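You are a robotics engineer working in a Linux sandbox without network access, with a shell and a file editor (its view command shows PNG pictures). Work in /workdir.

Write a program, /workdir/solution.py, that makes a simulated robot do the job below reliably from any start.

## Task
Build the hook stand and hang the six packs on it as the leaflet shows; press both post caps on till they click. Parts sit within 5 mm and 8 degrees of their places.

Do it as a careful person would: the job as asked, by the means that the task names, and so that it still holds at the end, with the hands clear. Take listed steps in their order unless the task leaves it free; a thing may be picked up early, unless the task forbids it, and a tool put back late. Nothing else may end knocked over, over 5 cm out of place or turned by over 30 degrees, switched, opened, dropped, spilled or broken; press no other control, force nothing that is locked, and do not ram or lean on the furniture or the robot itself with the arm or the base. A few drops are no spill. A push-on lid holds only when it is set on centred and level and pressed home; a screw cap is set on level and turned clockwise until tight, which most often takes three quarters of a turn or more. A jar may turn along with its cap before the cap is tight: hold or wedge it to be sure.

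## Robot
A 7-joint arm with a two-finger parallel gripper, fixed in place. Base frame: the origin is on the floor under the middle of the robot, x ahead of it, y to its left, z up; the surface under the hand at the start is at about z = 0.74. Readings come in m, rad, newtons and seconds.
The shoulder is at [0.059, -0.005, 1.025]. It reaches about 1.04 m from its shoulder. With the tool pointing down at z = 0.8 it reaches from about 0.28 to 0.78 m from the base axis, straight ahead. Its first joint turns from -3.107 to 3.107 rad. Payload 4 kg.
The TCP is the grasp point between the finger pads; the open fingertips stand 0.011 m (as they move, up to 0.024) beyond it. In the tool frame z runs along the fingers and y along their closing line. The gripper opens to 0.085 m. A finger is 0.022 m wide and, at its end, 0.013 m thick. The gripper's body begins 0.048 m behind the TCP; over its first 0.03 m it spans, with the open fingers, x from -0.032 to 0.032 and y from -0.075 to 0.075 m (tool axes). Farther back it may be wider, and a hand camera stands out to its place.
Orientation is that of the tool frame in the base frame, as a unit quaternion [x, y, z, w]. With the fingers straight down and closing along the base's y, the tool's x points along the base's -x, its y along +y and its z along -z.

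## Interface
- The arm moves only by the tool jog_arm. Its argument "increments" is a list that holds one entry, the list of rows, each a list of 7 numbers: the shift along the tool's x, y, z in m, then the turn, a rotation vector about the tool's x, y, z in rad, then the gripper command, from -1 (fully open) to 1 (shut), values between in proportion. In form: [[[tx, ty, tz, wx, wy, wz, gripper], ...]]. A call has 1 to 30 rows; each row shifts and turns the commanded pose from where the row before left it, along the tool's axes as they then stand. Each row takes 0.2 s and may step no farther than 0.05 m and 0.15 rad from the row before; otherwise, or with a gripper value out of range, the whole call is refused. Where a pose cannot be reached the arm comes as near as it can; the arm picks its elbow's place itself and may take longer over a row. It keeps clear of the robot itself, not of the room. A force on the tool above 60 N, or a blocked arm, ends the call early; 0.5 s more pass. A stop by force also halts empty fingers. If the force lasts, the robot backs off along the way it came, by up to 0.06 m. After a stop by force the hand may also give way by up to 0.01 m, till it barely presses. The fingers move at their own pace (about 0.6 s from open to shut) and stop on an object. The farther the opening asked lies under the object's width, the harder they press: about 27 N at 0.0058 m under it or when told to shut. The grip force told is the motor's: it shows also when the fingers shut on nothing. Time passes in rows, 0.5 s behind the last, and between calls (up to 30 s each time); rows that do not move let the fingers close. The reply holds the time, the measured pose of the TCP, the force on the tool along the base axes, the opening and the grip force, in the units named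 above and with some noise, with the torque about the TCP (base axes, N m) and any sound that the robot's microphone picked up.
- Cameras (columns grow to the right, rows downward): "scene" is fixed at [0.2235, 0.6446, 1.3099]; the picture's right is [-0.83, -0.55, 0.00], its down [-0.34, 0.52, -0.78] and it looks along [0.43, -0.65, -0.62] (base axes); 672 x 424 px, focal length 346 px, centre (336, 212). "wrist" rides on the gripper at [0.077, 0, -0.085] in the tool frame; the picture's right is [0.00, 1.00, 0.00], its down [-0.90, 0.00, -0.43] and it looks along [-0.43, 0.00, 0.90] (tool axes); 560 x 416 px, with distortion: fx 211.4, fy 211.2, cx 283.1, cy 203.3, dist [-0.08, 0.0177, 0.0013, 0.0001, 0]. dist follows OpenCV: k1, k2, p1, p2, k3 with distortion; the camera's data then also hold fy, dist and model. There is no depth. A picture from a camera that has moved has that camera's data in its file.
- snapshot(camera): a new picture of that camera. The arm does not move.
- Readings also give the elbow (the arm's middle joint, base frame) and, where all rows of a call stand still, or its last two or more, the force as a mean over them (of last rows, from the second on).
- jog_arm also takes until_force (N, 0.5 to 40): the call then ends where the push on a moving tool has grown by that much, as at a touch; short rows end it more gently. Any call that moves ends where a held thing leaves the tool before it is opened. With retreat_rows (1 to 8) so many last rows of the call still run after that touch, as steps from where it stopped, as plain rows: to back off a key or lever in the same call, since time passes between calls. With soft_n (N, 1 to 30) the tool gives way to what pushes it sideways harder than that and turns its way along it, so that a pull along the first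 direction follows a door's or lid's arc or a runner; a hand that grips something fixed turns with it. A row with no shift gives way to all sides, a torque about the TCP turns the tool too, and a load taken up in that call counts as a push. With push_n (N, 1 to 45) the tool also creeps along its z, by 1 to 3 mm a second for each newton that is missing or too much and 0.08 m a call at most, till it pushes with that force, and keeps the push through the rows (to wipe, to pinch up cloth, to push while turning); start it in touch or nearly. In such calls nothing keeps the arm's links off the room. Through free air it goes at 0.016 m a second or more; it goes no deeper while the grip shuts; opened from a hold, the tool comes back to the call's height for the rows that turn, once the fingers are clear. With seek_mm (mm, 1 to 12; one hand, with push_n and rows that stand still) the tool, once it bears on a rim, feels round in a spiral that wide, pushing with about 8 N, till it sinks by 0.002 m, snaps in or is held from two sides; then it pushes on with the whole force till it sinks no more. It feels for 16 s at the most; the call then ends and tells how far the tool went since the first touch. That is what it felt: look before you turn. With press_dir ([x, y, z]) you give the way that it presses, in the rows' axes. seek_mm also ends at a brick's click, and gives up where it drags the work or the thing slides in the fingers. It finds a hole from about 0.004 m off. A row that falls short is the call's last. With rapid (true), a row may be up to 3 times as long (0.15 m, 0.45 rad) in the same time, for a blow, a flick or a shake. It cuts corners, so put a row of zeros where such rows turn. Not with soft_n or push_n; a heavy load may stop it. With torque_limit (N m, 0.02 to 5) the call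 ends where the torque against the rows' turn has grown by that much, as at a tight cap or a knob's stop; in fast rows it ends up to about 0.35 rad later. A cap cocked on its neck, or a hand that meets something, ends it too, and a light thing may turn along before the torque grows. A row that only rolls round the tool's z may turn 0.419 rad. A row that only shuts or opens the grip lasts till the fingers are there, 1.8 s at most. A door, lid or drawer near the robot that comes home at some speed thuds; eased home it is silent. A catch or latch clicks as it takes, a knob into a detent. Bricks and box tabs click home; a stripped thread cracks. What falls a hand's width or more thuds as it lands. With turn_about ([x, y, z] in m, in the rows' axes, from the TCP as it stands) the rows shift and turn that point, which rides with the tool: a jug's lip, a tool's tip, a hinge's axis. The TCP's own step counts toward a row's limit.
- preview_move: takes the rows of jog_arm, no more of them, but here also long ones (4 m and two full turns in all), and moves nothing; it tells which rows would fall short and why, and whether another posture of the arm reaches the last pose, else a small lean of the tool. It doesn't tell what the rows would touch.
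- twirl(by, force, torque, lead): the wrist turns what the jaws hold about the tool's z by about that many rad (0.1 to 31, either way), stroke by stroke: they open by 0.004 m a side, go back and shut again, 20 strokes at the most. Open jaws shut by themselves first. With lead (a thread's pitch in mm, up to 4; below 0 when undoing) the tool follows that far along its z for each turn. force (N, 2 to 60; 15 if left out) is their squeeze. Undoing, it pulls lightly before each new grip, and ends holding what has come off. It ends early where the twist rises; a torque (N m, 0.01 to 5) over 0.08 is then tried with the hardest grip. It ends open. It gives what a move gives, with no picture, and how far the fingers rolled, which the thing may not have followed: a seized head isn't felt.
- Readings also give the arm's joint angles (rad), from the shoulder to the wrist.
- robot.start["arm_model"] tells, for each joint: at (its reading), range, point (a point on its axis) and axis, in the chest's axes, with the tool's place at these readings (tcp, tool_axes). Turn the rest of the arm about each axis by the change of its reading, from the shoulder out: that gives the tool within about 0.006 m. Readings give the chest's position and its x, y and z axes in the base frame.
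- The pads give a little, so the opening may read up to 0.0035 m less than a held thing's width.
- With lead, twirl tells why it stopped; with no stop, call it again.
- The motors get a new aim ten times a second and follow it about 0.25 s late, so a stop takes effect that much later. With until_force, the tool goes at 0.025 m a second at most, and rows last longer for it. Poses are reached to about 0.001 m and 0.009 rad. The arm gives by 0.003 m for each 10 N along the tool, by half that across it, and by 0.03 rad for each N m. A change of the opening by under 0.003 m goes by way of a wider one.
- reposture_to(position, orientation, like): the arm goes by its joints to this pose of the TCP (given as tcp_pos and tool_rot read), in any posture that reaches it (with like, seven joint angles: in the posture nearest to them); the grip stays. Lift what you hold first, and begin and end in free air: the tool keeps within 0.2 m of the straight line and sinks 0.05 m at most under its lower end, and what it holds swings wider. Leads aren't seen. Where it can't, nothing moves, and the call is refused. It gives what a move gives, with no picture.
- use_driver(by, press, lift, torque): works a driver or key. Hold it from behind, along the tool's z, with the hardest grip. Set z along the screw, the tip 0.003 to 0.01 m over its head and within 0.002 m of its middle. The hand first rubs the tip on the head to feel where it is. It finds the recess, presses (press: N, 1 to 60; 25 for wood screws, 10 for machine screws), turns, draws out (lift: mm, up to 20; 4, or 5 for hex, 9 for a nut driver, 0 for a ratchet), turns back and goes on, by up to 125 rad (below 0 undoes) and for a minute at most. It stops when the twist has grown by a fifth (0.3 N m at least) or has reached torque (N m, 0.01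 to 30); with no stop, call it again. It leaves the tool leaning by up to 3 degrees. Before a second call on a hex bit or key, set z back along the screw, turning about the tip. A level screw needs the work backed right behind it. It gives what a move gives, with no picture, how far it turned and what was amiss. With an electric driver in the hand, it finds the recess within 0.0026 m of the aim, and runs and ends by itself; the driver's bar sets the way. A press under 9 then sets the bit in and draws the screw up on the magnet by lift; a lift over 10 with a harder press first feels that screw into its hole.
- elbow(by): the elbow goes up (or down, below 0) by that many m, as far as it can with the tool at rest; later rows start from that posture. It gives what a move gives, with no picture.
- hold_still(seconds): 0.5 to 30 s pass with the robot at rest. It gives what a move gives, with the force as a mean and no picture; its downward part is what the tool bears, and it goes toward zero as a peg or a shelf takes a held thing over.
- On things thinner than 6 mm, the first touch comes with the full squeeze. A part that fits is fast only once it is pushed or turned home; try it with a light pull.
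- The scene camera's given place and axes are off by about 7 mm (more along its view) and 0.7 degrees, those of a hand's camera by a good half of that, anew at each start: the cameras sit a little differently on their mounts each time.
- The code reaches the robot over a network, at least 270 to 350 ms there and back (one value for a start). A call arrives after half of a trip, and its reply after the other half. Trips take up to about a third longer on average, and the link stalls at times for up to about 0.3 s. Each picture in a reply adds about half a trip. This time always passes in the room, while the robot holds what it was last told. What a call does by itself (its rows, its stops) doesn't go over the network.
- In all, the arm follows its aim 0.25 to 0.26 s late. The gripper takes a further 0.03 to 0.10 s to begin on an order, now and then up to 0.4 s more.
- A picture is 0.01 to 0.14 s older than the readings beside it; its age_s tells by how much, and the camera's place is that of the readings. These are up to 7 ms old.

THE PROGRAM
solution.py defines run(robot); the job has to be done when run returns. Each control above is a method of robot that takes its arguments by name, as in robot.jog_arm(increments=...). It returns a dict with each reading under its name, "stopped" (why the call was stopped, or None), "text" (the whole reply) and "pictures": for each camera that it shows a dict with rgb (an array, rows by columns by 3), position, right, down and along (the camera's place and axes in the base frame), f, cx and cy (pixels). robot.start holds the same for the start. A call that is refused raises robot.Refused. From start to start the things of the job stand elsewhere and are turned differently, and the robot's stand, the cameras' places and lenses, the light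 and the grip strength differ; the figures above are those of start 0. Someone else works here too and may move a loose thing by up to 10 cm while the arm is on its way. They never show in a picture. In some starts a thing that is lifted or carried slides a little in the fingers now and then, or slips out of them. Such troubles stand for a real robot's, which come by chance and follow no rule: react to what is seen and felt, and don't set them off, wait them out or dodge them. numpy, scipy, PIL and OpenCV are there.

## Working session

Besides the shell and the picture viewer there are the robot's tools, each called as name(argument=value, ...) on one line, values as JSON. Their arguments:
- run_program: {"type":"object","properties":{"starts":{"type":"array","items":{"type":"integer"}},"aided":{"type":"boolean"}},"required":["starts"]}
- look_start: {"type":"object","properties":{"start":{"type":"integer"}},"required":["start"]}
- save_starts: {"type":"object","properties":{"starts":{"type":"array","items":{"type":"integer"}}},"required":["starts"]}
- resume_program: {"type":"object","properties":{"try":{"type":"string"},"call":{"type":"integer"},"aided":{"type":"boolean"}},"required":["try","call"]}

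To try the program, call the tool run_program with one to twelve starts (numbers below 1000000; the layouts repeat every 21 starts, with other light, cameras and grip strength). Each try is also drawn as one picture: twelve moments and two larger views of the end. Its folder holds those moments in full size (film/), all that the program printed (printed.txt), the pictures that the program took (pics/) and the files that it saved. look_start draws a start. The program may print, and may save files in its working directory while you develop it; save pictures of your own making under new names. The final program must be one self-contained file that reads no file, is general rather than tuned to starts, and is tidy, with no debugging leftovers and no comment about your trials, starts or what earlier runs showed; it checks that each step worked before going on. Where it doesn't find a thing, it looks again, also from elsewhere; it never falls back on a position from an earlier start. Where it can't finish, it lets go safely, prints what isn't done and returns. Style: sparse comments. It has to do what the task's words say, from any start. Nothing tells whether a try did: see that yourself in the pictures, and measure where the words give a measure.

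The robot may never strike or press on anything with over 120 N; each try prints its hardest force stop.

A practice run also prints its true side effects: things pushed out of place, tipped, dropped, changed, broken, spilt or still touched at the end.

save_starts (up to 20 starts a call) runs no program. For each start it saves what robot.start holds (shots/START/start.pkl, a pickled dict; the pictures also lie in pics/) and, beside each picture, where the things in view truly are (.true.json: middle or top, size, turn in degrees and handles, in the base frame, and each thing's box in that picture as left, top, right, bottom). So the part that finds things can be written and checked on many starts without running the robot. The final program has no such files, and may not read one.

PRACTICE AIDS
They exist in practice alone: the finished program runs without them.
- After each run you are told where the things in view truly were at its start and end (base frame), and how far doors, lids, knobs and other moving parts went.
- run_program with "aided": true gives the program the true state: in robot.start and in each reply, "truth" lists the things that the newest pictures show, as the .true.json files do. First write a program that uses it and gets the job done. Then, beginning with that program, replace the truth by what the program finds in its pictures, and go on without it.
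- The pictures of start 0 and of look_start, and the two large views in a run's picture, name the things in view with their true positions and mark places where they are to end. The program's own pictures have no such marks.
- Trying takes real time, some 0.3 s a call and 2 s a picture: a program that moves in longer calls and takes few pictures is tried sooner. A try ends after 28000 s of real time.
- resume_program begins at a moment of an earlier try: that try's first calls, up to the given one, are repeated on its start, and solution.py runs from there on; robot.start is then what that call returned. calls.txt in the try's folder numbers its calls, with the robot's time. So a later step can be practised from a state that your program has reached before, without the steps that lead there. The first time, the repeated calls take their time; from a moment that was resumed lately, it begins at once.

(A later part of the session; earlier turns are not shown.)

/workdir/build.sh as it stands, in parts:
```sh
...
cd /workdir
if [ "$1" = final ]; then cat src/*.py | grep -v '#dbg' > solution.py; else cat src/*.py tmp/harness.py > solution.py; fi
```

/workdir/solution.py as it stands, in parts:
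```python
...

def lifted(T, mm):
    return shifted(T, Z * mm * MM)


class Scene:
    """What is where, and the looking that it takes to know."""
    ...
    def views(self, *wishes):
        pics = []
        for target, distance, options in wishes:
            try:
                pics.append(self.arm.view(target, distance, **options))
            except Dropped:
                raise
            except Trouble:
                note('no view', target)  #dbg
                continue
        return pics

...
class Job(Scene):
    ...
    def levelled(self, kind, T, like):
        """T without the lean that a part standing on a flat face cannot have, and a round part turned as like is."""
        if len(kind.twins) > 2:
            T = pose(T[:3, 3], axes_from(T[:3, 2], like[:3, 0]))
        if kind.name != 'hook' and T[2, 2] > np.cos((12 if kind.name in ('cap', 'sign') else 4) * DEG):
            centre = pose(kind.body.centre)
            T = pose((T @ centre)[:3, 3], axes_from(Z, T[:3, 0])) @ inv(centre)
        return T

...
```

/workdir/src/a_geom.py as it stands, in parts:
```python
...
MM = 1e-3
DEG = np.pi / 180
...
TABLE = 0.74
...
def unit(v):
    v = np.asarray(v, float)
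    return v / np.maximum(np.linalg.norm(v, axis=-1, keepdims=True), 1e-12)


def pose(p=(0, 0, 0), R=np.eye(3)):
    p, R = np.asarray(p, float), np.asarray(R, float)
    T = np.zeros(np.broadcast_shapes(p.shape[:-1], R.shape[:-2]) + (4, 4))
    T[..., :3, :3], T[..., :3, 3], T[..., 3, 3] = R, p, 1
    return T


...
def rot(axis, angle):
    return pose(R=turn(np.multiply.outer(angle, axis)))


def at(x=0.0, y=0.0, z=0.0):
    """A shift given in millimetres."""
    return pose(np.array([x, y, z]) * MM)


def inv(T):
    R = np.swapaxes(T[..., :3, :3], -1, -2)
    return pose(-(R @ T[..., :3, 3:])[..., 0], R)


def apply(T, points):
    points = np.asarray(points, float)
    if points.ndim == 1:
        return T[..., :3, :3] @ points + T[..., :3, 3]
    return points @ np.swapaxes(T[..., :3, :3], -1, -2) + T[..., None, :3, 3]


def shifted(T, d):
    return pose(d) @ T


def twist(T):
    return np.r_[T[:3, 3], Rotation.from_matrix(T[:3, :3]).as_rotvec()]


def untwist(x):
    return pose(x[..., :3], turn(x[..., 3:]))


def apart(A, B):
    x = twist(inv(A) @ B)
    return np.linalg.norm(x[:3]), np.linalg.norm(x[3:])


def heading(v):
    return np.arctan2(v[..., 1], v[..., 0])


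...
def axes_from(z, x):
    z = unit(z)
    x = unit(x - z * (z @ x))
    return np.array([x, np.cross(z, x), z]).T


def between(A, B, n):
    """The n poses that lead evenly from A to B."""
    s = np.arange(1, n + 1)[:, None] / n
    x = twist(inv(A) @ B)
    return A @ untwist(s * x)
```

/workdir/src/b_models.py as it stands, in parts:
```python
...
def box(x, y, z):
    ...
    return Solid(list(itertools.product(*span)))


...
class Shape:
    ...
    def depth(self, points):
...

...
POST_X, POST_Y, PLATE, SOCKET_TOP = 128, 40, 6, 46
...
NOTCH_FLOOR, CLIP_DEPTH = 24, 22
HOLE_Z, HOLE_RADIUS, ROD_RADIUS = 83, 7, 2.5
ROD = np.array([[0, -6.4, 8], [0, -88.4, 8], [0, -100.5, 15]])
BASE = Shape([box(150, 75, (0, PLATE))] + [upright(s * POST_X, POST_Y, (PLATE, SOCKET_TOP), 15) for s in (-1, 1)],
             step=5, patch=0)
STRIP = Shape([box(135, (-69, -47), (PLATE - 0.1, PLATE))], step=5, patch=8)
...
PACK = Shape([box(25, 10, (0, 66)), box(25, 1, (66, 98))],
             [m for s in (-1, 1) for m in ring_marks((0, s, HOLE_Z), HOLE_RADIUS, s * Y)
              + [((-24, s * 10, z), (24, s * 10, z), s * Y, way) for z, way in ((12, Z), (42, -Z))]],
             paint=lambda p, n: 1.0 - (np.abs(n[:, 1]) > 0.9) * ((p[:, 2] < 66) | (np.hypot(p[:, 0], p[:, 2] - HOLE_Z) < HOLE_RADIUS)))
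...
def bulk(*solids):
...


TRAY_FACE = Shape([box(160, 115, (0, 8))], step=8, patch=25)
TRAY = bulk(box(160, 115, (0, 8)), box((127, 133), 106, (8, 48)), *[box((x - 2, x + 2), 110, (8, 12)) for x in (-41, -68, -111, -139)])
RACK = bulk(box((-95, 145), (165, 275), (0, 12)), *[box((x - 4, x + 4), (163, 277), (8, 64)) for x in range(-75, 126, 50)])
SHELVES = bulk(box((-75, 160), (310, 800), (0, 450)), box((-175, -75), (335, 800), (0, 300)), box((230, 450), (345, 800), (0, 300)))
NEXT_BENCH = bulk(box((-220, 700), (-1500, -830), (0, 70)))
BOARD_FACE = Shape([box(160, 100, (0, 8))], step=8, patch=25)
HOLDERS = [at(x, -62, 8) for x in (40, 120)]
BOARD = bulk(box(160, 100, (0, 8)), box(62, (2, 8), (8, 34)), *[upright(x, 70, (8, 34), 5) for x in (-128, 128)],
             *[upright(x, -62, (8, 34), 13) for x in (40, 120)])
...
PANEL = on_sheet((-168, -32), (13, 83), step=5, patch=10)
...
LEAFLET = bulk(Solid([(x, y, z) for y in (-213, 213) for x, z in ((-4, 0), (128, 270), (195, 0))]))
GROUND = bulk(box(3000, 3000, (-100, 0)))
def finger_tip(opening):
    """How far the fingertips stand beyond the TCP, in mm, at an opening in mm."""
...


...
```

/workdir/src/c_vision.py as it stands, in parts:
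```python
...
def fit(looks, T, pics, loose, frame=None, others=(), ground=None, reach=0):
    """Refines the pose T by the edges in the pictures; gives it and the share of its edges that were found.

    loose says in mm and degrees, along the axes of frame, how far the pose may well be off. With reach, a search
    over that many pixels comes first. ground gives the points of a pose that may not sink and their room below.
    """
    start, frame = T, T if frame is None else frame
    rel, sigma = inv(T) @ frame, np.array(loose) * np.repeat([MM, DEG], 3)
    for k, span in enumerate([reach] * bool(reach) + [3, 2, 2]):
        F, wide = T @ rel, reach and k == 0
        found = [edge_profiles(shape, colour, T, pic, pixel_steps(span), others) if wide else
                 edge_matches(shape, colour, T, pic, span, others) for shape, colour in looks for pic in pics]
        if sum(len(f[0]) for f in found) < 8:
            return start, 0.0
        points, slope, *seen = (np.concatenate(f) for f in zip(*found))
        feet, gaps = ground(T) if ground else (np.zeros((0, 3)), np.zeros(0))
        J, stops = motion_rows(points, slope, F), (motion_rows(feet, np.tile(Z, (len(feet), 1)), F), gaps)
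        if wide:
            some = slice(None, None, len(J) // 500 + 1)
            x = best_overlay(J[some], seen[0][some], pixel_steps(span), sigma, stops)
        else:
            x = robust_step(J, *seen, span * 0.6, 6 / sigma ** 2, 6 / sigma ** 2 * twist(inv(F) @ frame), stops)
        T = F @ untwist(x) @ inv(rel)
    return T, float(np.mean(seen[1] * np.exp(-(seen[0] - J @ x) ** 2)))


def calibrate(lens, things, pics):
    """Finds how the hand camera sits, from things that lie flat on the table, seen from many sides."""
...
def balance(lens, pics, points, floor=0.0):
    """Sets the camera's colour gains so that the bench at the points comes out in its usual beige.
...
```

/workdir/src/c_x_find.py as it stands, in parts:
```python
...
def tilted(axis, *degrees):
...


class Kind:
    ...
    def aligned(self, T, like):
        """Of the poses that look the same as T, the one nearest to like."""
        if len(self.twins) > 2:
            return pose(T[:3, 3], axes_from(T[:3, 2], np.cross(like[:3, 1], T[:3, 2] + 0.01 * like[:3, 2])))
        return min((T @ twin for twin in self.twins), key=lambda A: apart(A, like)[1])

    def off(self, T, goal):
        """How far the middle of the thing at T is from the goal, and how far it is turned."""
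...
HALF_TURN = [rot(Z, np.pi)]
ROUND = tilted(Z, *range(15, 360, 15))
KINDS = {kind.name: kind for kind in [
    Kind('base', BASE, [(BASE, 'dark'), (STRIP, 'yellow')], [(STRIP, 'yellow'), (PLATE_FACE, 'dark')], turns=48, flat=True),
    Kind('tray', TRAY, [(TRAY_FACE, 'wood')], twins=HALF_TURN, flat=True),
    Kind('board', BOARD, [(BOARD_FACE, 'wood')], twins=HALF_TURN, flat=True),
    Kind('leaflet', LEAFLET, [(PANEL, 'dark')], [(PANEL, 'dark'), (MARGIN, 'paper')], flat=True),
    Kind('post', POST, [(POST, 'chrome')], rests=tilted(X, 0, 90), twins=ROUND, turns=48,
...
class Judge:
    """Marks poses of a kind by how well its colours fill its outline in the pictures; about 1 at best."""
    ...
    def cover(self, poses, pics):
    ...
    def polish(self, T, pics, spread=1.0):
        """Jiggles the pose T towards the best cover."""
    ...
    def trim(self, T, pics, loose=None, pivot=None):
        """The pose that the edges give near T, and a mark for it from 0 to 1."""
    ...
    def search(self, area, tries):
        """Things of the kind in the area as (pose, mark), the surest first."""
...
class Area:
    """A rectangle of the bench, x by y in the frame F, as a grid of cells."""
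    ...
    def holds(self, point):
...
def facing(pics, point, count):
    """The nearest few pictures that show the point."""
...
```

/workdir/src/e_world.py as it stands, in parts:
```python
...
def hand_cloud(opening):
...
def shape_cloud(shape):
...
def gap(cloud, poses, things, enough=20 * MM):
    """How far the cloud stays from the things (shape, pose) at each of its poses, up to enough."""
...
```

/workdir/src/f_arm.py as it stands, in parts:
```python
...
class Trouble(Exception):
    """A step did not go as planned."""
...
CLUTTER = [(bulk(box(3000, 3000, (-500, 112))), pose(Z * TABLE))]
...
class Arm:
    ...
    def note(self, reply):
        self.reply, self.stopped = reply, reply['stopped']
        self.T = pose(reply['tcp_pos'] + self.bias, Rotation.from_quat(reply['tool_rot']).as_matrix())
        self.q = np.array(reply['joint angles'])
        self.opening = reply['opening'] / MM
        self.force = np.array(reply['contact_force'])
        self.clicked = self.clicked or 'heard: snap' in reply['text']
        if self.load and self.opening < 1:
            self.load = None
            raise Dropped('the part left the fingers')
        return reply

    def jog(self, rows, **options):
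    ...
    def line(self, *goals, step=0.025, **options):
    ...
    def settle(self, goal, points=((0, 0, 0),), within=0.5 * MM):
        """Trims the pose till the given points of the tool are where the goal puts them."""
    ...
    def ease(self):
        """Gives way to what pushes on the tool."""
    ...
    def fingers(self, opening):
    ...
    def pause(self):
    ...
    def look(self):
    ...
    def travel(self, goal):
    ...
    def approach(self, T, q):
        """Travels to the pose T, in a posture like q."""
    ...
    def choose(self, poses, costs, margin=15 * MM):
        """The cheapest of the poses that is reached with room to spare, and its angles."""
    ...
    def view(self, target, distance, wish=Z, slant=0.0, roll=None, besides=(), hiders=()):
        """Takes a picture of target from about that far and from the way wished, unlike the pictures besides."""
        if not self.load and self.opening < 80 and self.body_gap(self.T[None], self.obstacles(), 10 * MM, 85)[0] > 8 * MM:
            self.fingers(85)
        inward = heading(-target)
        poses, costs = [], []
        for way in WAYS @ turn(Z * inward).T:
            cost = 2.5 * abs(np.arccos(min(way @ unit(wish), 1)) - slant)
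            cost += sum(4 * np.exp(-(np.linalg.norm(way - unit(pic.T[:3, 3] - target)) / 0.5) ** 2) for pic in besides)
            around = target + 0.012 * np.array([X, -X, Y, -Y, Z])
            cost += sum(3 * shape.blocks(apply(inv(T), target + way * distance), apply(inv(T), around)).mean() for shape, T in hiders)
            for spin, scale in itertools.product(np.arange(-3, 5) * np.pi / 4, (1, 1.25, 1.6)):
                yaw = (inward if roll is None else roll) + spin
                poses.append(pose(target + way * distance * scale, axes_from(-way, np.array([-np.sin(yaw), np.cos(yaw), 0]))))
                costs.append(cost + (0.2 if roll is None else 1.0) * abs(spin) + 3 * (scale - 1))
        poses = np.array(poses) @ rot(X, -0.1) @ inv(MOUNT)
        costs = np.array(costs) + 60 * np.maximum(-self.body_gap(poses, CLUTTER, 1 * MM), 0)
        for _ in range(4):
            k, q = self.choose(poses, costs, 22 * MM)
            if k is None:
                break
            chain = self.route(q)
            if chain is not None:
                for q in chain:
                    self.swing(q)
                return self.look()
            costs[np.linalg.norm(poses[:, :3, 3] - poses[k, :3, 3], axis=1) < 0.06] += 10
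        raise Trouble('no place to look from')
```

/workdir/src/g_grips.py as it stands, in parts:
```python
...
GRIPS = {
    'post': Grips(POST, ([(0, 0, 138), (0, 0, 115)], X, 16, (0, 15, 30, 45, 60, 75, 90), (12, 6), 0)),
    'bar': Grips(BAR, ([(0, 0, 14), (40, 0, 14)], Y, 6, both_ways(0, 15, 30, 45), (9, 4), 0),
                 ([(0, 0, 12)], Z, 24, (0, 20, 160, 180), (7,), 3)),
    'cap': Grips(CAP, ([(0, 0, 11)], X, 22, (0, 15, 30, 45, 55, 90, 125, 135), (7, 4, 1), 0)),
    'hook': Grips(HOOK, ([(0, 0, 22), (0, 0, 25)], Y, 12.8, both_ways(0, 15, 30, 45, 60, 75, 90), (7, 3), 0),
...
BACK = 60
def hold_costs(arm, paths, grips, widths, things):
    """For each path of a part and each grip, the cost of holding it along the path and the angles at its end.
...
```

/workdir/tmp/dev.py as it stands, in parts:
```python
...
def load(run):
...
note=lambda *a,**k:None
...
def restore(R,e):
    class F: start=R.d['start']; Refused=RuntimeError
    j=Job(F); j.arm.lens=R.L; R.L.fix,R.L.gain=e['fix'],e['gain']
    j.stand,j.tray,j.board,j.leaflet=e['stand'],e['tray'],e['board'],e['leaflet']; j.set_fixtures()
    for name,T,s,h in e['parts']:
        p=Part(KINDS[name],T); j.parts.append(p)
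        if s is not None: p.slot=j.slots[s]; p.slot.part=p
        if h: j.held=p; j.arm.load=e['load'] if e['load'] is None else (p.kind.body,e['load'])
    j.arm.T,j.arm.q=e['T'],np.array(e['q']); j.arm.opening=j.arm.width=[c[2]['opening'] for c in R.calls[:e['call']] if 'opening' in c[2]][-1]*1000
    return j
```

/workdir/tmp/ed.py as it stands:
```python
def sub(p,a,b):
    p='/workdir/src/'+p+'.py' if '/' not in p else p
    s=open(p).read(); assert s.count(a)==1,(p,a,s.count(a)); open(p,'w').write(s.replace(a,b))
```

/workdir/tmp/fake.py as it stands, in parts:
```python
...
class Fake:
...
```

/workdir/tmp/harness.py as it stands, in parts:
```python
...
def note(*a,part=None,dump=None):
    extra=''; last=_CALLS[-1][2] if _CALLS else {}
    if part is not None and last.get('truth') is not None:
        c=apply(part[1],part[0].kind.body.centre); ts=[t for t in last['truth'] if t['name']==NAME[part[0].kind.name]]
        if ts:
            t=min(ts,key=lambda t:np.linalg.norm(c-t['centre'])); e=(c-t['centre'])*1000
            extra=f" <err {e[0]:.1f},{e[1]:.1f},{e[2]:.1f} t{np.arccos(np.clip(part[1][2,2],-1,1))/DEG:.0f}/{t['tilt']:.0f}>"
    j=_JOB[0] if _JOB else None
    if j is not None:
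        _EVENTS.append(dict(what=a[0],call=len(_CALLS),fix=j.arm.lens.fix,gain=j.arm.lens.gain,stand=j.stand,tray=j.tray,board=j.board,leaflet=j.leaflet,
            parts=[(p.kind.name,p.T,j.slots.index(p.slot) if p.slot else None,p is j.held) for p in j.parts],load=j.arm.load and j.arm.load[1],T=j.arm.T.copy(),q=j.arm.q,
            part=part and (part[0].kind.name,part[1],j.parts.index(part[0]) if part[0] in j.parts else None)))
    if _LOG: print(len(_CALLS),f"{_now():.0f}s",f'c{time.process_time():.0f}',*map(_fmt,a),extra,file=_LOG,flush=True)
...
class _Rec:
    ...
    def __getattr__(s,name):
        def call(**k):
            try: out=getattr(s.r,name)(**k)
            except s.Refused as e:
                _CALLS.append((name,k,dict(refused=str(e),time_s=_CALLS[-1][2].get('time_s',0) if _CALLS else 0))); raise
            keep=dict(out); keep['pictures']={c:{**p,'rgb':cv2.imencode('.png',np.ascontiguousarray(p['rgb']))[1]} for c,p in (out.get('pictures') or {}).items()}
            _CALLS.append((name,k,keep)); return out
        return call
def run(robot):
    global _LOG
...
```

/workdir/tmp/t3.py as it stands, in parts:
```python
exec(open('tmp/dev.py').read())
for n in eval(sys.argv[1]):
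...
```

```bash
cd /workdir && python3 - <<'EOF'
exec(open('tmp/ed.py').read())
sub('c_x_find',"axes_from(T[:3, 2], np.cross(like[:3, 1], T[:3, 2] + 0.01 * like[:3, 2])))","axes_from(T[:3, 2], like[:3, 0]))")
sub('f_arm',"'heard: snap' in reply['text']","'snap' in str(reply.get('heard'))")
sub('a_geom','''def twist(T):''','''def lifted(T, mm):
    return shifted(T, Z * mm * MM)


def twist(T):''')
EOF
cat > src/h_job.py <<'EOF'


# ---------------------------------------------------------------- what is where

COUNTS = {'sign': 1, 'blue': 2, 'green': 2, 'orange': 2, 'cap': 2, 'bar': 1, 'hook': 3}
SURE = 0.3


class Part:
    """A part of the kit. A lost one is sought round the point last; its old pose is still kept clear of."""

    def __init__(self, kind, T=None, mark=1.0, last=None):
        self.kind, self.T, self.mark, self.last = kind, T, mark, last
        self.slot, self.pics, self.failed = None, [], []

    @property
    def lost(self):
        return self.last is not None

    @property
    def centre(self):
        return self.last if self.lost else apply(self.T, self.kind.body.centre)


def levelled(kind, T):
    """T without the lean that a part standing on a flat face cannot have."""
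    if kind.name == 'hook' or T[2, 2] < np.cos((12 if kind.name in ('cap', 'sign') else 4) * DEG):
        return T
    middle = pose(kind.body.centre)
    return pose((T @ middle)[:3, 3], axes_from(Z, T[:3, 0])) @ inv(middle)


class Scene:
    """What is where, and the looking that it takes to know."""

    def __init__(self, robot):
        self.arm = Arm(robot, self.obstacles)
        self.fixed, self.parts, self.held = [(bulk(box(3000, 3000, (-100, 300))), pose(Z * TABLE))], [], None
        self.stand = self.tray = self.board = self.leaflet = self.bench = None

    def things(self, *but):
        return [(part.kind.body, part.T) for part in self.parts if part.T is not None and part not in (self.held, *but)]

    def obstacles(self, *but):
        return self.fixed + ([] if self.stand is None else [(BASE, self.stand)]) + self.things(*but)

    def loose(self, *but):
        return [part for part in self.parts if not part.slot and part not in (self.held, *but)]

    def judge(self, kind, pics, *but):
        """A judge that is not misled by known things which hide the kind or look like it."""
        others = self.things(*but, *[part for part in self.parts if part.lost])
        others += {'hook': [(RACK, self.tray), (LEAFLET, self.leaflet)], 'post': [(RACK, self.tray), (LEAFLET, self.leaflet)],
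                   'bar': [(BASE, self.stand), (LEAFLET, self.leaflet)], 'sign': [(STRIP, self.stand)]}.get(kind.name, [])
        if self.arm.load:
            others += [(self.arm.load[0], pic.tool @ self.arm.load[1]) for pic in pics]
        return Judge(kind, pics, others, [(TRAY_FACE, self.tray), (BOARD_FACE, self.board), (BASE, self.stand)])

    def views(self, *wishes):
        pics = [self.arm.view(target, distance, **options) for target, distance, options in wishes]
        return [pic for pic in pics if pic]

    def close_ups(self, point, count, distance, slant=0.5, but=None, besides=()):
        pics = []
        for _ in range(count):
            pics += self.views((point, distance, dict(slant=slant, besides=[*besides, *pics], hiders=self.obstacles(but))))
        return pics

    def find_base(self, pics):
        area = Area(np.eye(4), (-0.1, 0.85), (-0.75, 0.8), 5 * MM)
        for bearing, radius in ((12, 0.45), (55, 0.45), (-35, 0.45), (30, 0.6), (-10, 0.6), (75, 0.4)):
            pics += self.views((apply(rot(Z, bearing * DEG), [radius, 0, TABLE]), 0.5, {}))
            balance(self.arm.lens, pics, area.points(2), 0.6)
            for T, mark in Judge(KINDS['base'], pics, []).search(area, 7)[:1]:
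                note('base', mark)  #dbg
                if mark > 0.35:
                    return T
        raise Trouble('the base is nowhere to be seen')

    def find_fixtures(self, pics):
        """The tray lies left of the base, the board right of it and the leaflet behind."""
        def facing_out(T, out):
            return T if T[:3, 0] @ out > 0 else T @ HALF_TURN[0]

        base, others = self.stand[:3, 3], [(BASE, self.stand)]
        radial = pose(base) @ rot(Z, heading(base))
        found = Judge(KINDS['tray'], pics, others).search(Area(radial, (-0.25, 0.35), (0.15, 0.45), 8 * MM), 2)
        if not found or found[0][1] < SURE:
            return False
        self.tray = facing_out(found[0][0], base)
        found = Judge(KINDS['board'], pics, others).search(Area(self.tray, (-0.15, 0.15), (-0.75, -0.45), 8 * MM), 2)
        if not found or found[0][1] < SURE:
            return False
        self.board = facing_out(found[0][0], self.tray[:3, 0])
        judge, near = Judge(KINDS['leaflet'], pics, []), facing(pics, apply(self.tray @ at(210, -300), PANEL.centre), 6)
        if not near:
            return False
        grid = np.array([self.tray @ at(x, y) @ rot(Z, a) for x in range(140, 300, 12) for y in range(-440, -170, 12) for a in (-0.1, 0, 0.1)])
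        self.leaflet, mark = judge.trim(judge.polish(grid[judge.cover(grid, near).argmax()], near, 0.4), near)
        note('fixtures', found[0][1], mark)  #dbg
        return mark > SURE

    def set_fixtures(self):
        self.bench = Area(self.tray, (-0.27, 0.4), (-0.8, 0.3))
        self.fixed = [(GROUND, pose(Z * TABLE)), (BOARD, self.board), (LEAFLET, self.leaflet)] + [
            (shape, self.tray) for shape in (TRAY, RACK, SHELVES, NEXT_BENCH)]

    def survey(self):
        arm, pics = self.arm, []
        arm.line(lifted(arm.T, max(1100 - arm.T[2, 3] / MM, 1)))
        self.stand = self.find_base(pics)
        base = self.stand[:3, 3]
        for spread, out, far in ((30, 0.1, 0.5), (42, 0.0, 0.52), (20, 0.15, 0.46)):
            pics += self.views(*[(apply(rot(Z, k * spread * DEG), base + unit(base * [1, 1, 0]) * out * (k == 0)), far, {})
                                 for k in (1, 0, -1)])
            balance(arm.lens, pics, Area(pose(base) @ rot(Z, heading(base)), (-0.12, 0.15), (-0.35, 0.35)).points(3))
            if self.find_fixtures(pics):
                break
        else:
            raise Trouble('the tray, the board and the leaflet are not all to be seen')
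        self.set_fixtures()
        self.fixed += CLUTTER + [(bulk(box(180, (-100, 40), (0, 210))), self.board)]
        places = [(-170, -600), (90, -580), (-190, -380), (-190, -150), (-190, 90), (60, 130), (190, 60), (110, -90)]
        pics += self.views(*[(apply(self.tray @ at(*place), 0 * X), 0.33, {}) for place in places])
        out = heading(self.tray[:3, 0])
        pics += self.views(*[(base + self.tray[:3, 1] * aside, far, dict(roll=out + roll, wish=Z + self.tray[:3, :2] @ lean))
                             for aside, far, roll, lean in ((0.05, 0.24, np.pi / 2, (0, 0)), (0, 0.3, np.pi, (0, 0)),
                                                            (0, 0.3, 0.0, (-0.5, 0)), (-0.04, 0.24, -np.pi / 2, (0, 0.3)))])
        balance(arm.lens, pics, Area(self.tray, (-0.2, 0.18), (-0.76, -0.12)).points(3))
        self.stand, self.tray, self.board = calibrate(
            arm.lens, [(KINDS[name].edges, T) for name, T in (('base', self.stand), ('tray', self.tray), ('board', self.board))], pics)
        self.leaflet = Judge(KINDS['leaflet'], pics, []).trim(self.leaflet, facing(pics, apply(self.leaflet, PANEL.centre), 6))[0]
        self.parts = [Part(KINDS['post'], self.board @ T) for T in HOLDERS]
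        for name, count in COUNTS.items():
            found = self.judge(KINDS[name], pics).search(self.bench, count + (5 if name == 'hook' else 2))
            parts = [Part(KINDS[name], T, mark) for T, mark in found[:count] if mark > 0.15]
            self.parts += parts + [Part(KINDS[name], last=base) for _ in range(count - len(parts))]
            note(name, *[mark for _, mark in found])  #dbg
        self.set_fixtures()
        for part in self.parts:
            if part.lost or part.mark < 0.42:
                self.locate(part)
        note('survey', dump=self)  #dbg

    def inspect(self, part):
        """Looks closely at a loose part; says whether it is about where it was."""
        kind, point = part.kind, apply(part.T, part.kind.body.centre)
        pics = self.close_ups(point, 2, 0.13 + 0.7 * kind.body.radius, but=part)
        judge = self.judge(kind, pics, part)
        found = [judge.trim(part.T, pics)]
        if kind.name != 'post' or found[0][1] < SURE:
            found.append(judge.near(point))
        T, mark = max(found, key=lambda f: f[1])
        note('inspect', kind.name, *[f[1] for f in found], part=(part, T))  #dbg
        if mark > SURE:
            part.T, part.mark, part.pics, part.last = levelled(kind, T), mark, pics, None
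        return mark > SURE

    def locate(self, part):
        """Makes sure where a loose part is: at its place, else round that, else anywhere on the bench."""
        if not part.lost and self.inspect(part):
            return
        part.last, old, pics = part.centre, part.T, []
        places = [apply(self.tray @ at(x, y), 0 * X) for x in (-170, 20, 200) for y in range(150, -760, -220)]
        for place in [part.last] * 2 + sorted(places, key=lambda p: np.linalg.norm(p - part.last)):
            place = place * [1, 1, 0] + Z * TABLE
            pics = pics[-4:] + self.close_ups(place, 2, 0.3, 0.3, part, pics[-2:])
            for T, mark in self.judge(part.kind, pics).search(Area(pose(place), (-0.22, 0.22), (-0.22, 0.22)), 5)[:3]:
                note('candidate', part.kind.name, mark, T[:3, 3])  #dbg
                if mark > 0.2 and self.bench.holds(T[:3, 3]):
                    part.T = T
                    if self.inspect(part):
                        return
                    part.T = old
        raise Trouble(f'a {part.kind.name} part is nowhere to be seen')

    def check_neighbours(self, part):
        """Looks in a part's close-ups whether the loose parts beside it still lie as they did."""
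        for other in self.loose(part):
            if other.lost or np.linalg.norm(other.centre - part.centre) > 0.07 + other.kind.body.radius:
                continue
            T, mark = self.judge(other.kind, part.pics, other).trim(other.T, part.pics)
            note('neighbour', other.kind.name, mark, other.kind.off(T, other.T)[0] * 1000, part=(other, T))  #dbg
            if mark < SURE or other.kind.off(T, other.T)[0] > 3 * MM:
                self.locate(other)

    def check_stand(self, pics):
        """Says whether the stand is where it was; if not, it is found anew, with all that is on it."""
        def shift(T):
            return np.linalg.norm(apply(T, STRIP.corners) - apply(self.stand, STRIP.corners), axis=1).max()

        kind = KINDS['base']
        T, mark = self.judge(kind, pics).trim(self.stand, pics)
        note('stand', mark, shift(T) * 1000, twist(inv(self.stand) @ T) * 1000)  #dbg
        if mark > 0.5 and shift(T) < 1.5 * MM:
            return True
        if mark <= 0.5:
            pics = self.close_ups(self.stand[:3, 3], 2, 0.42, 0.3)
            found = Judge(kind, pics, []).search(Area(self.stand, (-0.2, 0.2), (-0.2, 0.2), 5 * MM), 6)
            if not found or found[0][1] < SURE:
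                raise Trouble('the stand is nowhere to be seen')
            self.move_stand(found[0][0])
        pics = self.close_ups(self.stand[:3, 3], 3, 0.28, 0.3)
        T, mark = self.judge(kind, pics).trim(self.stand, pics)
        note('stand anew', mark, twist(inv(self.stand) @ T) * 1000)  #dbg
        self.move_stand(T)
        return False

    def move_stand(self, T):
        for part in self.parts:
            if part.slot:
                part.T = T @ inv(self.stand) @ part.T
        self.stand = T
EOF
cat > src/i_work.py <<'EOF'


# ---------------------------------------------------------------- handling parts

STEADY = {'hook': [rot(X, 0.07)] + tilted(Y, 90, -90), 'cap': tilted(X, 0, 90), 'post': tilted(X, 0, 90),
          'bar': tilted(X, 0, 90), 'sign': tilted(X, 0, 90)}
PACK_RESTS = tilted(X, 0, 90) + tilted(Y, 90)


def varied(grips, cost, count):
    """The cheapest few grips that differ in the way that the hand points."""
    chosen = []
    for g in np.argsort(cost)[:np.isfinite(cost).sum()]:
        if all(np.abs(grips.T[g, :3, :3] - grips.T[k, :3, :3]).max() > 0.2 for k in chosen):
            chosen.append(g)
    return np.array(chosen[:count], int)


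def upward(T):
    return np.stack([lifted(T, 45), T], -3)


class Handling(Scene):
    """Picking up, carrying and setting down. A path is a list of poses that lead a part to where it rests."""

    def grip_costs(self, kind, path, things):
        """For each grip its least cost on the path, with the twin pose and the angles that give it."""
        grips = GRIPS[kind.name]
        cost, q = hold_costs(self.arm, path @ np.array(kind.twins)[:, None], grips.T, grips.width, things)
        best, each = cost.argmin(0), np.arange(cost.shape[1])
        return cost[best, each], best, q[best, each]

    def free_spots(self, part, count, shun):
        """Places on the bench with room round them, the handiest first."""
        grid = np.array([(x, y, 0) for x in range(-160, 330, 20) for y in range(-740, 250, 20)]) * MM
        things = self.obstacles(part)[1:] + [(bulk(box(150, (-110, 75), 50)), self.stand)]
        spots, costs = [], []
        for floor in (0, 8 * MM):
            points = apply(self.tray, grid) + Z * floor
            room = np.min([shape.depth(apply(inv(T), points + Z * 2 * MM)).min(1) for shape, T in things
                           if not floor or shape not in (TRAY, BOARD)], 0)
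            if floor:
                room = np.minimum(room, np.minimum(np.minimum(grid[:, 0] + 0.04, 0.125 - grid[:, 0]), 0.115 - np.abs(grid[:, 1])))
            for p, r in zip(points[room > 0.03], room[room > 0.03]):
                if shun is None or np.linalg.norm(p - shun) > 0.17:
                    spots.append(p)
                    costs.append(((np.hypot(*p[:2]) - 0.5) / 0.15) ** 2 - 40 * min(r, 0.085) + np.linalg.norm(p - part.centre))
        chosen = []
        for k in np.argsort(costs):
            if all(np.linalg.norm(spots[k] - p) > 0.07 for p in chosen):
                chosen.append(spots[k])
        return chosen[:count]

    def stopovers(self, part, shun=None):
        """Steady poses in which the part can be set down, the twins of it to be tried, and their paths."""
        kind, poses = part.kind, []
        twins = np.array(kind.twins[::len(kind.twins) // 8 or 1])
        for spot, rest, yaw in itertools.product(self.free_spots(part, 4, shun), STEADY.get(kind.name, PACK_RESTS), range(0, 360, 30)):
            if yaw < 360 / len(kind.twins) or rest[2, 2] < 0.5:
                T = rot(Z, yaw * DEG) @ rest @ pose(-kind.body.centre)
                poses.append(shifted(T, spot - Z * apply(T, kind.body.corners)[:, 2].min()))
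        poses = np.array(poses).reshape(-1, 4, 4)
        clear = gap(shape_cloud(kind.body), lifted(poses, 7), self.obstacles(part), 10 * MM) > 4 * MM
        poses = poses[clear & (apply(inv(self.tray) @ poses, kind.body.corners)[:, :, 0].min(1, initial=1) > -0.195)]
        return poses[:, None] @ twins

    def stop_costs(self, stops, grips, widths, things):
        """The cost of each grip at each twin of each stopover."""
        cost = hold_costs(self.arm, upward(stops.reshape(-1, 4, 4)), grips, widths, things)[0]
        lying = np.arccos(np.clip(stops[..., 2, 2], -1, 1))
        return cost.reshape(*stops.shape[:2], len(grips)) + 0.6 * lying[..., None]

    def pick_costs(self, part, path, *but):
        grips = GRIPS[part.kind.name]
        cost, twin, q = self.grip_costs(part.kind, path, self.obstacles(part, *but))
        for g in part.failed:
            cost = cost + 2 * (np.abs(grips.T[:, :3, :3] - grips.T[g, :3, :3]).max((1, 2)) < 0.3)
        return cost + grips.cost, twin, q

    def plan(self, part, path, place_cost, shun=None):
        """The cheapest way to take the part along path: its cost, the grip, the twin, the angles and a stopover or None.

        place_cost is what each grip costs where the part is to go.
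        """
        grips, things = GRIPS[part.kind.name], self.obstacles(part)
        pick, twin, q = self.pick_costs(part, path)
        g = (pick + place_cost).argmin()
        best = (pick[g] + place_cost[g], g, twin[g], q[g], None)
        if best[0] < 7 or not np.isfinite(pick).any():
            return best
        stops = self.stopovers(part, shun)
        if not len(stops):
            return best
        down, up = varied(grips, pick, 8), varied(grips, place_cost + grips.cost, 8)
        first = self.stop_costs(stops, grips.T[down], grips.width[down], things) + pick[down]
        total = np.full(len(stops), 30.0)
        able = np.isfinite(first).any((1, 2))
        if len(up) and able.any():
            second = self.stop_costs(stops[able], grips.T[up], grips.width[up], things) + (place_cost + grips.cost)[up]
            total[able] = np.minimum(second.min((1, 2)), 30)
        total += 2 + first.min((1, 2))
        k = total.argmin()
        if total[k] >= best[0]:
            return best
        t, g = divmod(first[k].argmin(), len(down))
        return total[k], down[g], twin[down[g]], q[down[g]], stops[k, t]

    def pick(self, part, path, g, twin, q):
        arm, kind = self.arm, part.kind
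        grip, width = kind.twins[twin] @ GRIPS[kind.name].T[g], GRIPS[kind.name].width[g]
        way = np.array([part.T @ grip @ at(z=-back) for back in (0, 15, 30, BACK)])
        wide = next((w for w in (22, 16, 12) if gap(hand_cloud(width + w), way, self.obstacles(part)[1:]).min() > 3 * MM), 8)
        arm.fingers(width + wide)
        arm.approach(way[-1], q)
        pic = arm.look()
        judge = self.judge(kind, part.pics + [pic], part)
        T = judge.trim(part.T, judge.pics)[0]
        here, mark = judge.trim(T, [pic])
        note('pick', kind.name, g, mark, np.array(kind.off(here, T)) * 1000, twist(inv(part.T) @ T) * 1000, part=(part, T))  #dbg
        if mark < 0.2 or kind.off(here, T)[0] > 6 * MM:
            raise Trouble('the part has moved')
        T = levelled(kind, kind.aligned(T, part.T))
        path, part.T, goal = T @ inv(part.T) @ path, T, T @ grip
        arm.line(goal @ at(z=15 - BACK))
        arm.line(goal, until_force=5, step=0.01)
        blocked = apart(goal, arm.T)[0] > 3 * MM
        if not blocked:
            arm.settle(goal) if not arm.stopped else None
            arm.fingers(0)
        note('grip', blocked, width, arm.opening, arm.reply['finger_force'], arm.force, twist(inv(goal) @ arm.T) * 1000)  #dbg
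        if blocked or not max(width - 4.5, 1) < arm.opening < width + 2.5:
            part.failed.append(g)
            arm.fingers(width + wide)
            arm.line(goal @ at(z=-BACK))
            raise Trouble('the fingers did not get hold of the part')
        grip = grip @ untwist(twist(inv(goal) @ arm.T) * [1, 0, 1, 0, 1, 0])
        self.held, arm.load = part, (kind.body, inv(grip))
        self.vacate(part)
        if not arm.line(*(shifted(path[-2::-1], arm.T[:3, 3] - (T @ grip)[:3, 3]) @ grip), until_force=15, step=0.01):
            note('stuck', arm.stopped, arm.force)  #dbg
            arm.pause()
            part.failed.append(g)
            arm.line(goal, until_force=5, step=0.01)
            self.release()
            raise Trouble('the part is caught')

    @staticmethod
    def vacate(part):
        if part.slot:
            part.slot.part = None
        part.slot = None

    def bring(self, path, twins):
        """Carries the held part to the start of the path; gives the twin of it that is to be run."""
        arm = self.arm
        paths, grip = path @ np.array(twins)[:, None], inv(arm.load[1])
        cost, q = hold_costs(arm, paths, grip[None], [round(arm.opening)], self.obstacles())
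        k = cost[:, 0].argmin()
        if not np.isfinite(cost[k, 0]):
            raise Trouble('the part cannot be put there as it is held')
        arm.approach(paths[k, 0] @ grip, q[k, 0])
        return twins[k]

    def check_hold(self, pic):
        """Sees whether the part has slid in the fingers."""
        kind, T = self.held.kind, pic.tool @ self.arm.load[1]
        tight = fit(kind.edges, T, [pic], (0.7, 0.2, 0.7, 0.3, 1, 0.3), pic.tool)
        wide = fit(kind.edges, T, [pic], (5, 0.3, 5, 0.5, 8, 0.5), pic.tool, reach=24)
        note('in hand', *[v for f in (tight, wide) for v in (f[1], twist(inv(pic.tool) @ f[0] @ inv(self.arm.load[1])) * 1000)], part=(self.held, tight[0]))  #dbg
        T = max((tight[1] + 0.08, 1, tight[0]), (wide[1], 0, wide[0]))[2]
        self.arm.load = (kind.body, inv(pic.tool) @ T)

    def release(self):
        arm, part = self.arm, self.held
        arm.ease()
        part.T, part.pics = arm.T @ arm.load[1], []
        arm.load = self.held = None
        arm.fingers(arm.opening + 9)
        arm.line(arm.T @ at(z=-25), until_force=8, step=0.01)
        arm.line(arm.T @ at(z=25 - BACK))

    def set_down(self, T):
        arm = self.arm
        self.bring(upward(T), [np.eye(4)])
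        self.check_hold(arm.look())
        tool = T @ inv(arm.load[1])
        if arm.line(lifted(tool, 12), until_force=4):
            arm.line(lifted(tool, -10), until_force=2, step=0.002)
        note('set down', arm.stopped, twist(inv(T) @ arm.T @ arm.load[1]) * 1000)  #dbg
        self.release()

    def set_aside(self):
        """Sets the held part down at the best free place, or failing that where the hand is."""
        arm, part = self.arm, self.held
        part.T = arm.T @ arm.load[1]
        stops = self.stopovers(part)
        if len(stops):
            cost = self.stop_costs(stops, inv(arm.load[1])[None], [round(arm.opening)], self.obstacles())
            if np.isfinite(cost.min()):
                return self.set_down(stops.reshape(-1, 4, 4)[cost.argmin()])
        for spot in self.free_spots(part, 3, None):
            low = apply(part.T, part.kind.body.corners)[:, 2].min()
            over = shifted(arm.T, (spot - part.centre) * [1, 1, 0] + Z * (spot[2] + 0.06 - low))
            k, q = arm.choose(over[None], [0])
            if k is not None:
                arm.travel(q)
                break
        arm.line(lifted(arm.T, -350), until_force=2, step=0.005)
        self.release()

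    def empty_hand(self):
        """After trouble: leaves the hand empty, and knows a fallen part to be lost."""
        arm = self.arm
        for _ in range(3):
            try:
                arm.pause()
                if arm.load:
                    self.set_aside()
                break
            except Trouble as trouble:
                note('TROUBLE in set_aside', trouble)  #dbg
                continue
        if self.held and not arm.load:
            self.held.T, self.held.last, self.held = None, arm.T[:3, 3], None

    def make_room(self, blockers, point):
        """Moves one of the loose parts away from the point, the nearest that can be gripped."""
        for part in sorted(blockers, key=lambda p: np.linalg.norm(p.centre - point)):
            self.locate(part)
            cost, g, twin, q, stop = self.plan(part, upward(part.T), np.full(len(GRIPS[part.kind.name].T), np.inf), point)
            note('make room', part.kind.name, cost)  #dbg
            if np.isfinite(cost):
                self.pick(part, upward(part.T), g, twin, q)
                return self.set_down(stop)
        raise Trouble('there is no room for the hand')


# ---------------------------------------------------------------- the job

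class Slot:
    """A place on the stand: the kind of part, where it ends in the stand's frame, and how far above it sets off."""

    def __init__(self, step, name, x, y, z, rise=0):
        self.step, self.kind, self.goal, self.rise, self.part = step, KINDS[name], at(x, y, z), rise, None


POST_Z, BAR_Z, CAP_Z, CLIP_Z, PACK_Z = 8, 157, 191, 159, 79
COLUMNS = (('blue', -80), ('orange', 0), ('green', 80))
DROOP = at(z=CLIP_DEPTH) @ rot(X, 0.045) @ at(z=-CLIP_DEPTH)


def leaflet_steps():
    return ([Slot('a post', 'post', x, POST_Y, POST_Z, 52) for x in (-POST_X, POST_X)]
            + [Slot('the notched bar', 'bar', 0, POST_Y, BAR_Z, 56)]
            + [Slot('a post cap', 'cap', x, POST_Y, CAP_Z, 25) for x in (-POST_X, POST_X)]
            + [Slot('a hook', 'hook', x, POST_Y, CLIP_Z, 40) for _, x in COLUMNS]
            + [Slot(f'the {row} {colour} pack', colour, x, y, PACK_Z)
               for row, y in (('rear', 8), ('front', -26)) for colour, x in COLUMNS]
            + [Slot('the header sign', 'sign', 0, POST_Y, CLIP_Z, 42)])


class Job(Handling):
    def __init__(self, robot):
        super().__init__(robot)
        self.slots = leaflet_steps()

    def hook_of(self, slot):
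        return next(s for s in self.slots if s.kind.name == 'hook' and s.goal[0, 3] == slot.goal[0, 3])

    def way_in(self, slot):
        goal = self.stand @ slot.goal
        if slot.rise:
            return np.array([lifted(goal, slot.rise), goal])
        root, bend, tip = apply(self.hook_of(slot).part.T, ROD * MM)
        R = axes_from(Z, np.cross(root - bend, Z))
        rest = root + (bend - root) * ((goal[:3, 3] - root) @ self.stand[:3, 1]) / ((bend - root) @ self.stand[:3, 1])
        holes = [tip - R[:, 1] * 35 * MM, tip - R[:, 1] * 3 * MM, bend + Z * MM, rest, rest - Z * (HOLE_RADIUS - ROD_RADIUS - 1) * MM]
        return np.array([pose(hole, R) @ at(z=-HOLE_Z) for hole in holes])

    def way_out(self, part):
        """The path by which a part came to where it is; one that sits badly on the stand goes back as it went on."""
        if not part.slot:
            return upward(part.T)
        path = np.array([part.kind.aligned(T, part.T) for T in self.way_in(part.slot)])
        if part.slot.rise:
            return np.array([lifted(part.T, part.slot.rise), part.T])
        return np.array([*path[:3], lifted(part.T, 4), part.T])

    def beside(self, path, part):
        """The loose parts near a path."""
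        points = apply(path, part.kind.body.centre)
        return [other for other in self.loose(part) if not other.lost and other.kind.name != 'post'
                and np.linalg.norm(points - other.centre, axis=1).min() < 0.1 + other.kind.body.radius]

    def fetch(self, slot):
        """Gets a part for the slot into the hand, held so that it can go in."""
        def effort(part):
            if part.lost:
                return 60
            pick = self.pick_costs(part, upward(part.T))[0]
            return min((pick + place_cost).min(), pick.min() + 8, 50)

        kind, way_in, part = slot.kind, self.way_in(slot), slot.part
        for _ in range(8):
            place_cost = self.grip_costs(kind, way_in, self.obstacles(slot.part))[0]
            if part is None:
                choice = [part for part in self.loose() if part.kind is kind]
                part = min(choice, key=effort) if len(choice) > 1 else choice[0]
            if not part.slot:
                self.locate(part)
                self.check_neighbours(part)
            place_cost = self.grip_costs(kind, way_in, self.obstacles(part))[0]
            near = self.beside(way_in, part)
            blockers = [other for other in near if gap(shape_cloud(kind.body), way_in, [(other.kind.body, other.T)]).min() < 8 * MM]
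            if blockers or near and place_cost.min() > 6:
                self.make_room(blockers or near, way_in[-1, :3, 3])
                continue
            if not np.isfinite(place_cost).any():
                raise Trouble('the hand cannot get to its place')
            path = self.way_out(part)
            cost, g, twin, q, stop = self.plan(part, path, place_cost)
            note('plan', kind.name, cost, g, stop is not None, np.isfinite(place_cost).sum(), place_cost.min())  #dbg
            if not np.isfinite(cost):
                self.make_room(self.beside(path, part), part.centre)
                continue
            self.pick(part, path, g, twin, q)
            if stop is None:
                return
            self.set_down(stop)
        raise Trouble('the part cannot be brought to hand')

    def push_in(self, slot, tools):
        """Pushes the held part down into its slot; says whether it got to the bottom."""
        def short():
            return arm.T[2, 3] - tools[-1, 2, 3]

        arm, cap = self.arm, slot.kind.name == 'cap'
        arm.clicked = False
        arm.line(lifted(tools[-1], -6), until_force=22 if cap else 10, step=0.004)
        note('in', bool(arm.stopped), twist(inv(tools[-1]) @ arm.T) * 1000, short() * 1000, arm.force, arm.clicked)  #dbg
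        if short() > 3 * MM and not arm.clicked:
            arm.jog(np.zeros((3, 6)), push_n=14, seek_mm=5, press_dir=(-arm.T[2, :3]).tolist())
            note('seek', arm.stopped, short() * 1000, arm.force, arm.clicked, arm.reply['text'][-200:])  #dbg
        return arm.clicked and cap or short() < (6 if cap else 3.5) * MM

    def thread(self, tools):
        """Runs the held pack along its hook; says whether it got to its place."""
        arm = self.arm
        arm.line(tools[1] @ inv(tools[0]) @ between(tools[0], tools[1], 4)[-1] if False else between(tools[0], tools[1], 4)[2], until_force=3)
        arm.settle(between(tools[0], tools[1], 4)[2], [0 * X, apply(arm.load[1], Z * HOLE_Z * MM)])
        arm.line(*tools[1:], until_force=3, step=0.005)
        note('thread', arm.stopped, (arm.T[:3, 3] - tools[-1, :3, 3]) @ self.stand[:3, :3] * 1000, arm.force)  #dbg
        return np.linalg.norm(arm.T[:2, 3] - tools[-1, :2, 3]) < 2.5 * MM

    def seat(self, slot):
        arm, kind, sure = self.arm, slot.kind, False
        for _ in range(4):
            twin = self.bring(self.way_in(slot), kind.twins)
            pic = arm.look()
            self.check_hold(pic)
            if not sure and not self.check_stand([pic]):
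                sure = True
                continue
            tools = self.way_in(slot) @ twin @ inv(arm.load[1])
            arm.line(tools[0], until_force=5)
            if slot.rise:
                arm.settle(tools[0], [0 * X, arm.load[1][:3, 3]])
            if self.push_in(slot, tools) if slot.rise else self.thread(tools):
                slot.part, self.held.slot = self.held, slot
                return self.release()
            arm.pause()
            behind = [T for T in tools[-2::-1] if slot.rise or (T[:3, 3] - arm.T[:3, 3]) @ self.stand[:3, 1] < 0]
            arm.line(*behind, until_force=15, step=0.01)
            sure = False
        raise Trouble('the part does not go in')

    def press(self, slot):
        """Presses a cap home with the shut fingertips."""
        arm, grip = self.arm, at(z=20 + finger_tip(0)) @ rot(X, np.pi)
        paths = upward(self.stand @ slot.goal) @ np.array(ROUND)[:, None]
        cost, q = hold_costs(arm, paths, grip[None], [0], self.obstacles(slot.part))
        k = cost[:, 0].argmin()
        if not np.isfinite(cost[k, 0]):
            raise Trouble('the cap is out of reach')
        arm.fingers(0)
        arm.approach(paths[k, 0] @ grip, q[k, 0])
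        arm.line(lifted(paths[k, 1], -14) @ grip, until_force=35, step=0.004)
        note('press', arm.stopped, (arm.T[2, 3] - (paths[k, 1] @ grip)[2, 3]) * 1000, arm.force, arm.clicked)  #dbg
        arm.line(paths[k, 0] @ grip)

    def verify(self, slot, pics):
        """Sees whether a part sits in its slot; one that is not there at all is lost."""
        kind, part = slot.kind, slot.part
        goal = self.way_in(slot)[-1] @ (DROOP if kind.name == 'hook' else np.eye(4))
        for again in (False, True):
            if again:
                pics = pics + self.close_ups(part.centre, 2, 0.13 + 0.7 * kind.body.radius, 0.8, part, pics)
            judge = self.judge(kind, pics, part)
            T, mark = judge.trim(goal, pics, (1.5, 1, 1, 1, 1, 2), Z * CLIP_DEPTH * MM) if kind.name == 'hook' else judge.trim(goal, pics)
            far, angle = kind.off(T, goal)
            note('placed', kind.name, mark, far * 1000, angle / DEG, twist(inv(goal) @ T) * 1000, part=(part, T))  #dbg
            if mark > 0.2 and far < 3.5 * MM and angle < 6 * DEG:
                part.T = T if kind.name == 'hook' else goal
                return True
        part.T, part.pics = T, pics
        if mark < 0.2:
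            self.vacate(part)
            part.T, part.last = None, part.centre
        return False

    def fill(self, slot):
        for attempt in range(6):
            try:
                note('---', slot.step)  #dbg
                self.fetch(slot)
                self.seat(slot)
                if slot.kind.name == 'cap' and not self.arm.clicked:
                    self.press(slot)
                part = slot.part
                if self.verify(slot, self.close_ups(part.centre, 2, 0.13 + 0.7 * slot.kind.body.radius, 0.7, part)):
                    return
            except Trouble as trouble:
                note('TROUBLE', trouble, self.arm.stopped)  #dbg
                self.empty_hand()
                if attempt == 2: break  #dbg
        if slot.kind.body is PACK and not slot.part: return note('GIVEN UP', slot.step)  #dbg
        raise Trouble(f'{slot.step} would not go to its place')

    def build(self):
        for slot in self.slots:
            self.fill(slot)

    def withdraw(self):
        self.empty_hand()
        self.arm.view(self.stand[:3, 3], 0.45)


def run(robot):
    job = Job(robot)
    try:
        job.survey()
        job.build()
    except Trouble as trouble:
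        print('Not done:', trouble)
    job.withdraw()
EOF
python3 - <<'EOF'
exec(open('tmp/ed.py').read())
sub('i_work',"arm.line(tools[1] @ inv(tools[0]) @ between(tools[0], tools[1], 4)[-1] if False else between(tools[0], tools[1], 4)[2], until_force=3)\n        arm.settle(between(tools[0], tools[1], 4)[2], ","before = between(tools[0], tools[1], 4)[2]\n        if arm.line(before, until_force=3):\n            arm.settle(before, ")
sub('f_arm',"        raise Trouble('no place to look from')\n","        note('no view', target)  #dbg\n        return None\n")
sub('f_arm','''from the way wished, unlike the pictures besides."""''','''from the way wished, unlike the pictures besides.

        Gives None where the camera cannot get there.
        """''')
sub('c_vision','''    start, frame = T, T if frame is None else frame
''','''    start, frame = T, T if frame is None else frame
    if not pics:
        return start, 0.0
''') if False else None
sub('tmp/harness.py',"parts=[(p.kind.name,p.T,j.slots.index(p.slot) if p.slot else None,p is j.held) for p in j.parts]","parts=[(p.kind.name,p.T,j.slots.index(p.slot) if p.slot else None,p is j.held,p.last) for p in j.parts]")
sub('tmp/dev.py','''    for name,T,s,h in e['parts']:
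        p=Part(KINDS[name],T); j.parts.append(p)''','''    for name,T,s,h,*l in e['parts']:
        p=Part(KINDS[name],T,last=l[0] if l else None); j.parts.append(p)''')
sub('tmp/dev.py','j.arm.opening=j.arm.width=','j.arm.opening=')
sub('tmp/harness.py',"_CALLS.append((name,k,keep)); return out","""_CALLS.append((name,k,keep))
            if out.get('heard') and 'snap' not in str(out['heard']) or out.get('stopped') and 'as much as was asked' not in out['stopped']: note('!!',name,out.get('heard'),out.get('stopped'))
            return out""")
EOF
cat > tmp/t5.py <<'EOF'
import time; t=time.time()
exec(open('tmp/dev.py').read())
exec(open('tmp/fake.py').read().split('\n',1)[1])
for n in eval(sys.argv[1]):
    F=pickle.load(open(f'tmp/found{n}.pkl','rb')); D=dict(F); j=Job(Fake(n))
    j.stand,j.tray,j.board,j.leaflet=[D[k] for k in('base','tray','board','leaflet')]; j.set_fixtures()
    j.parts=[Part(KINDS['post'],j.board@T) for T in HOLDERS]+[Part(KINDS[k],T) for k,T in F[4:]]
    for p in j.parts: p.T=levelled(p.kind,p.T)
    out=[]; t=time.time()
    for s in j.slots:
        loose=[p for p in j.parts if p.kind is s.kind and not p.slot]
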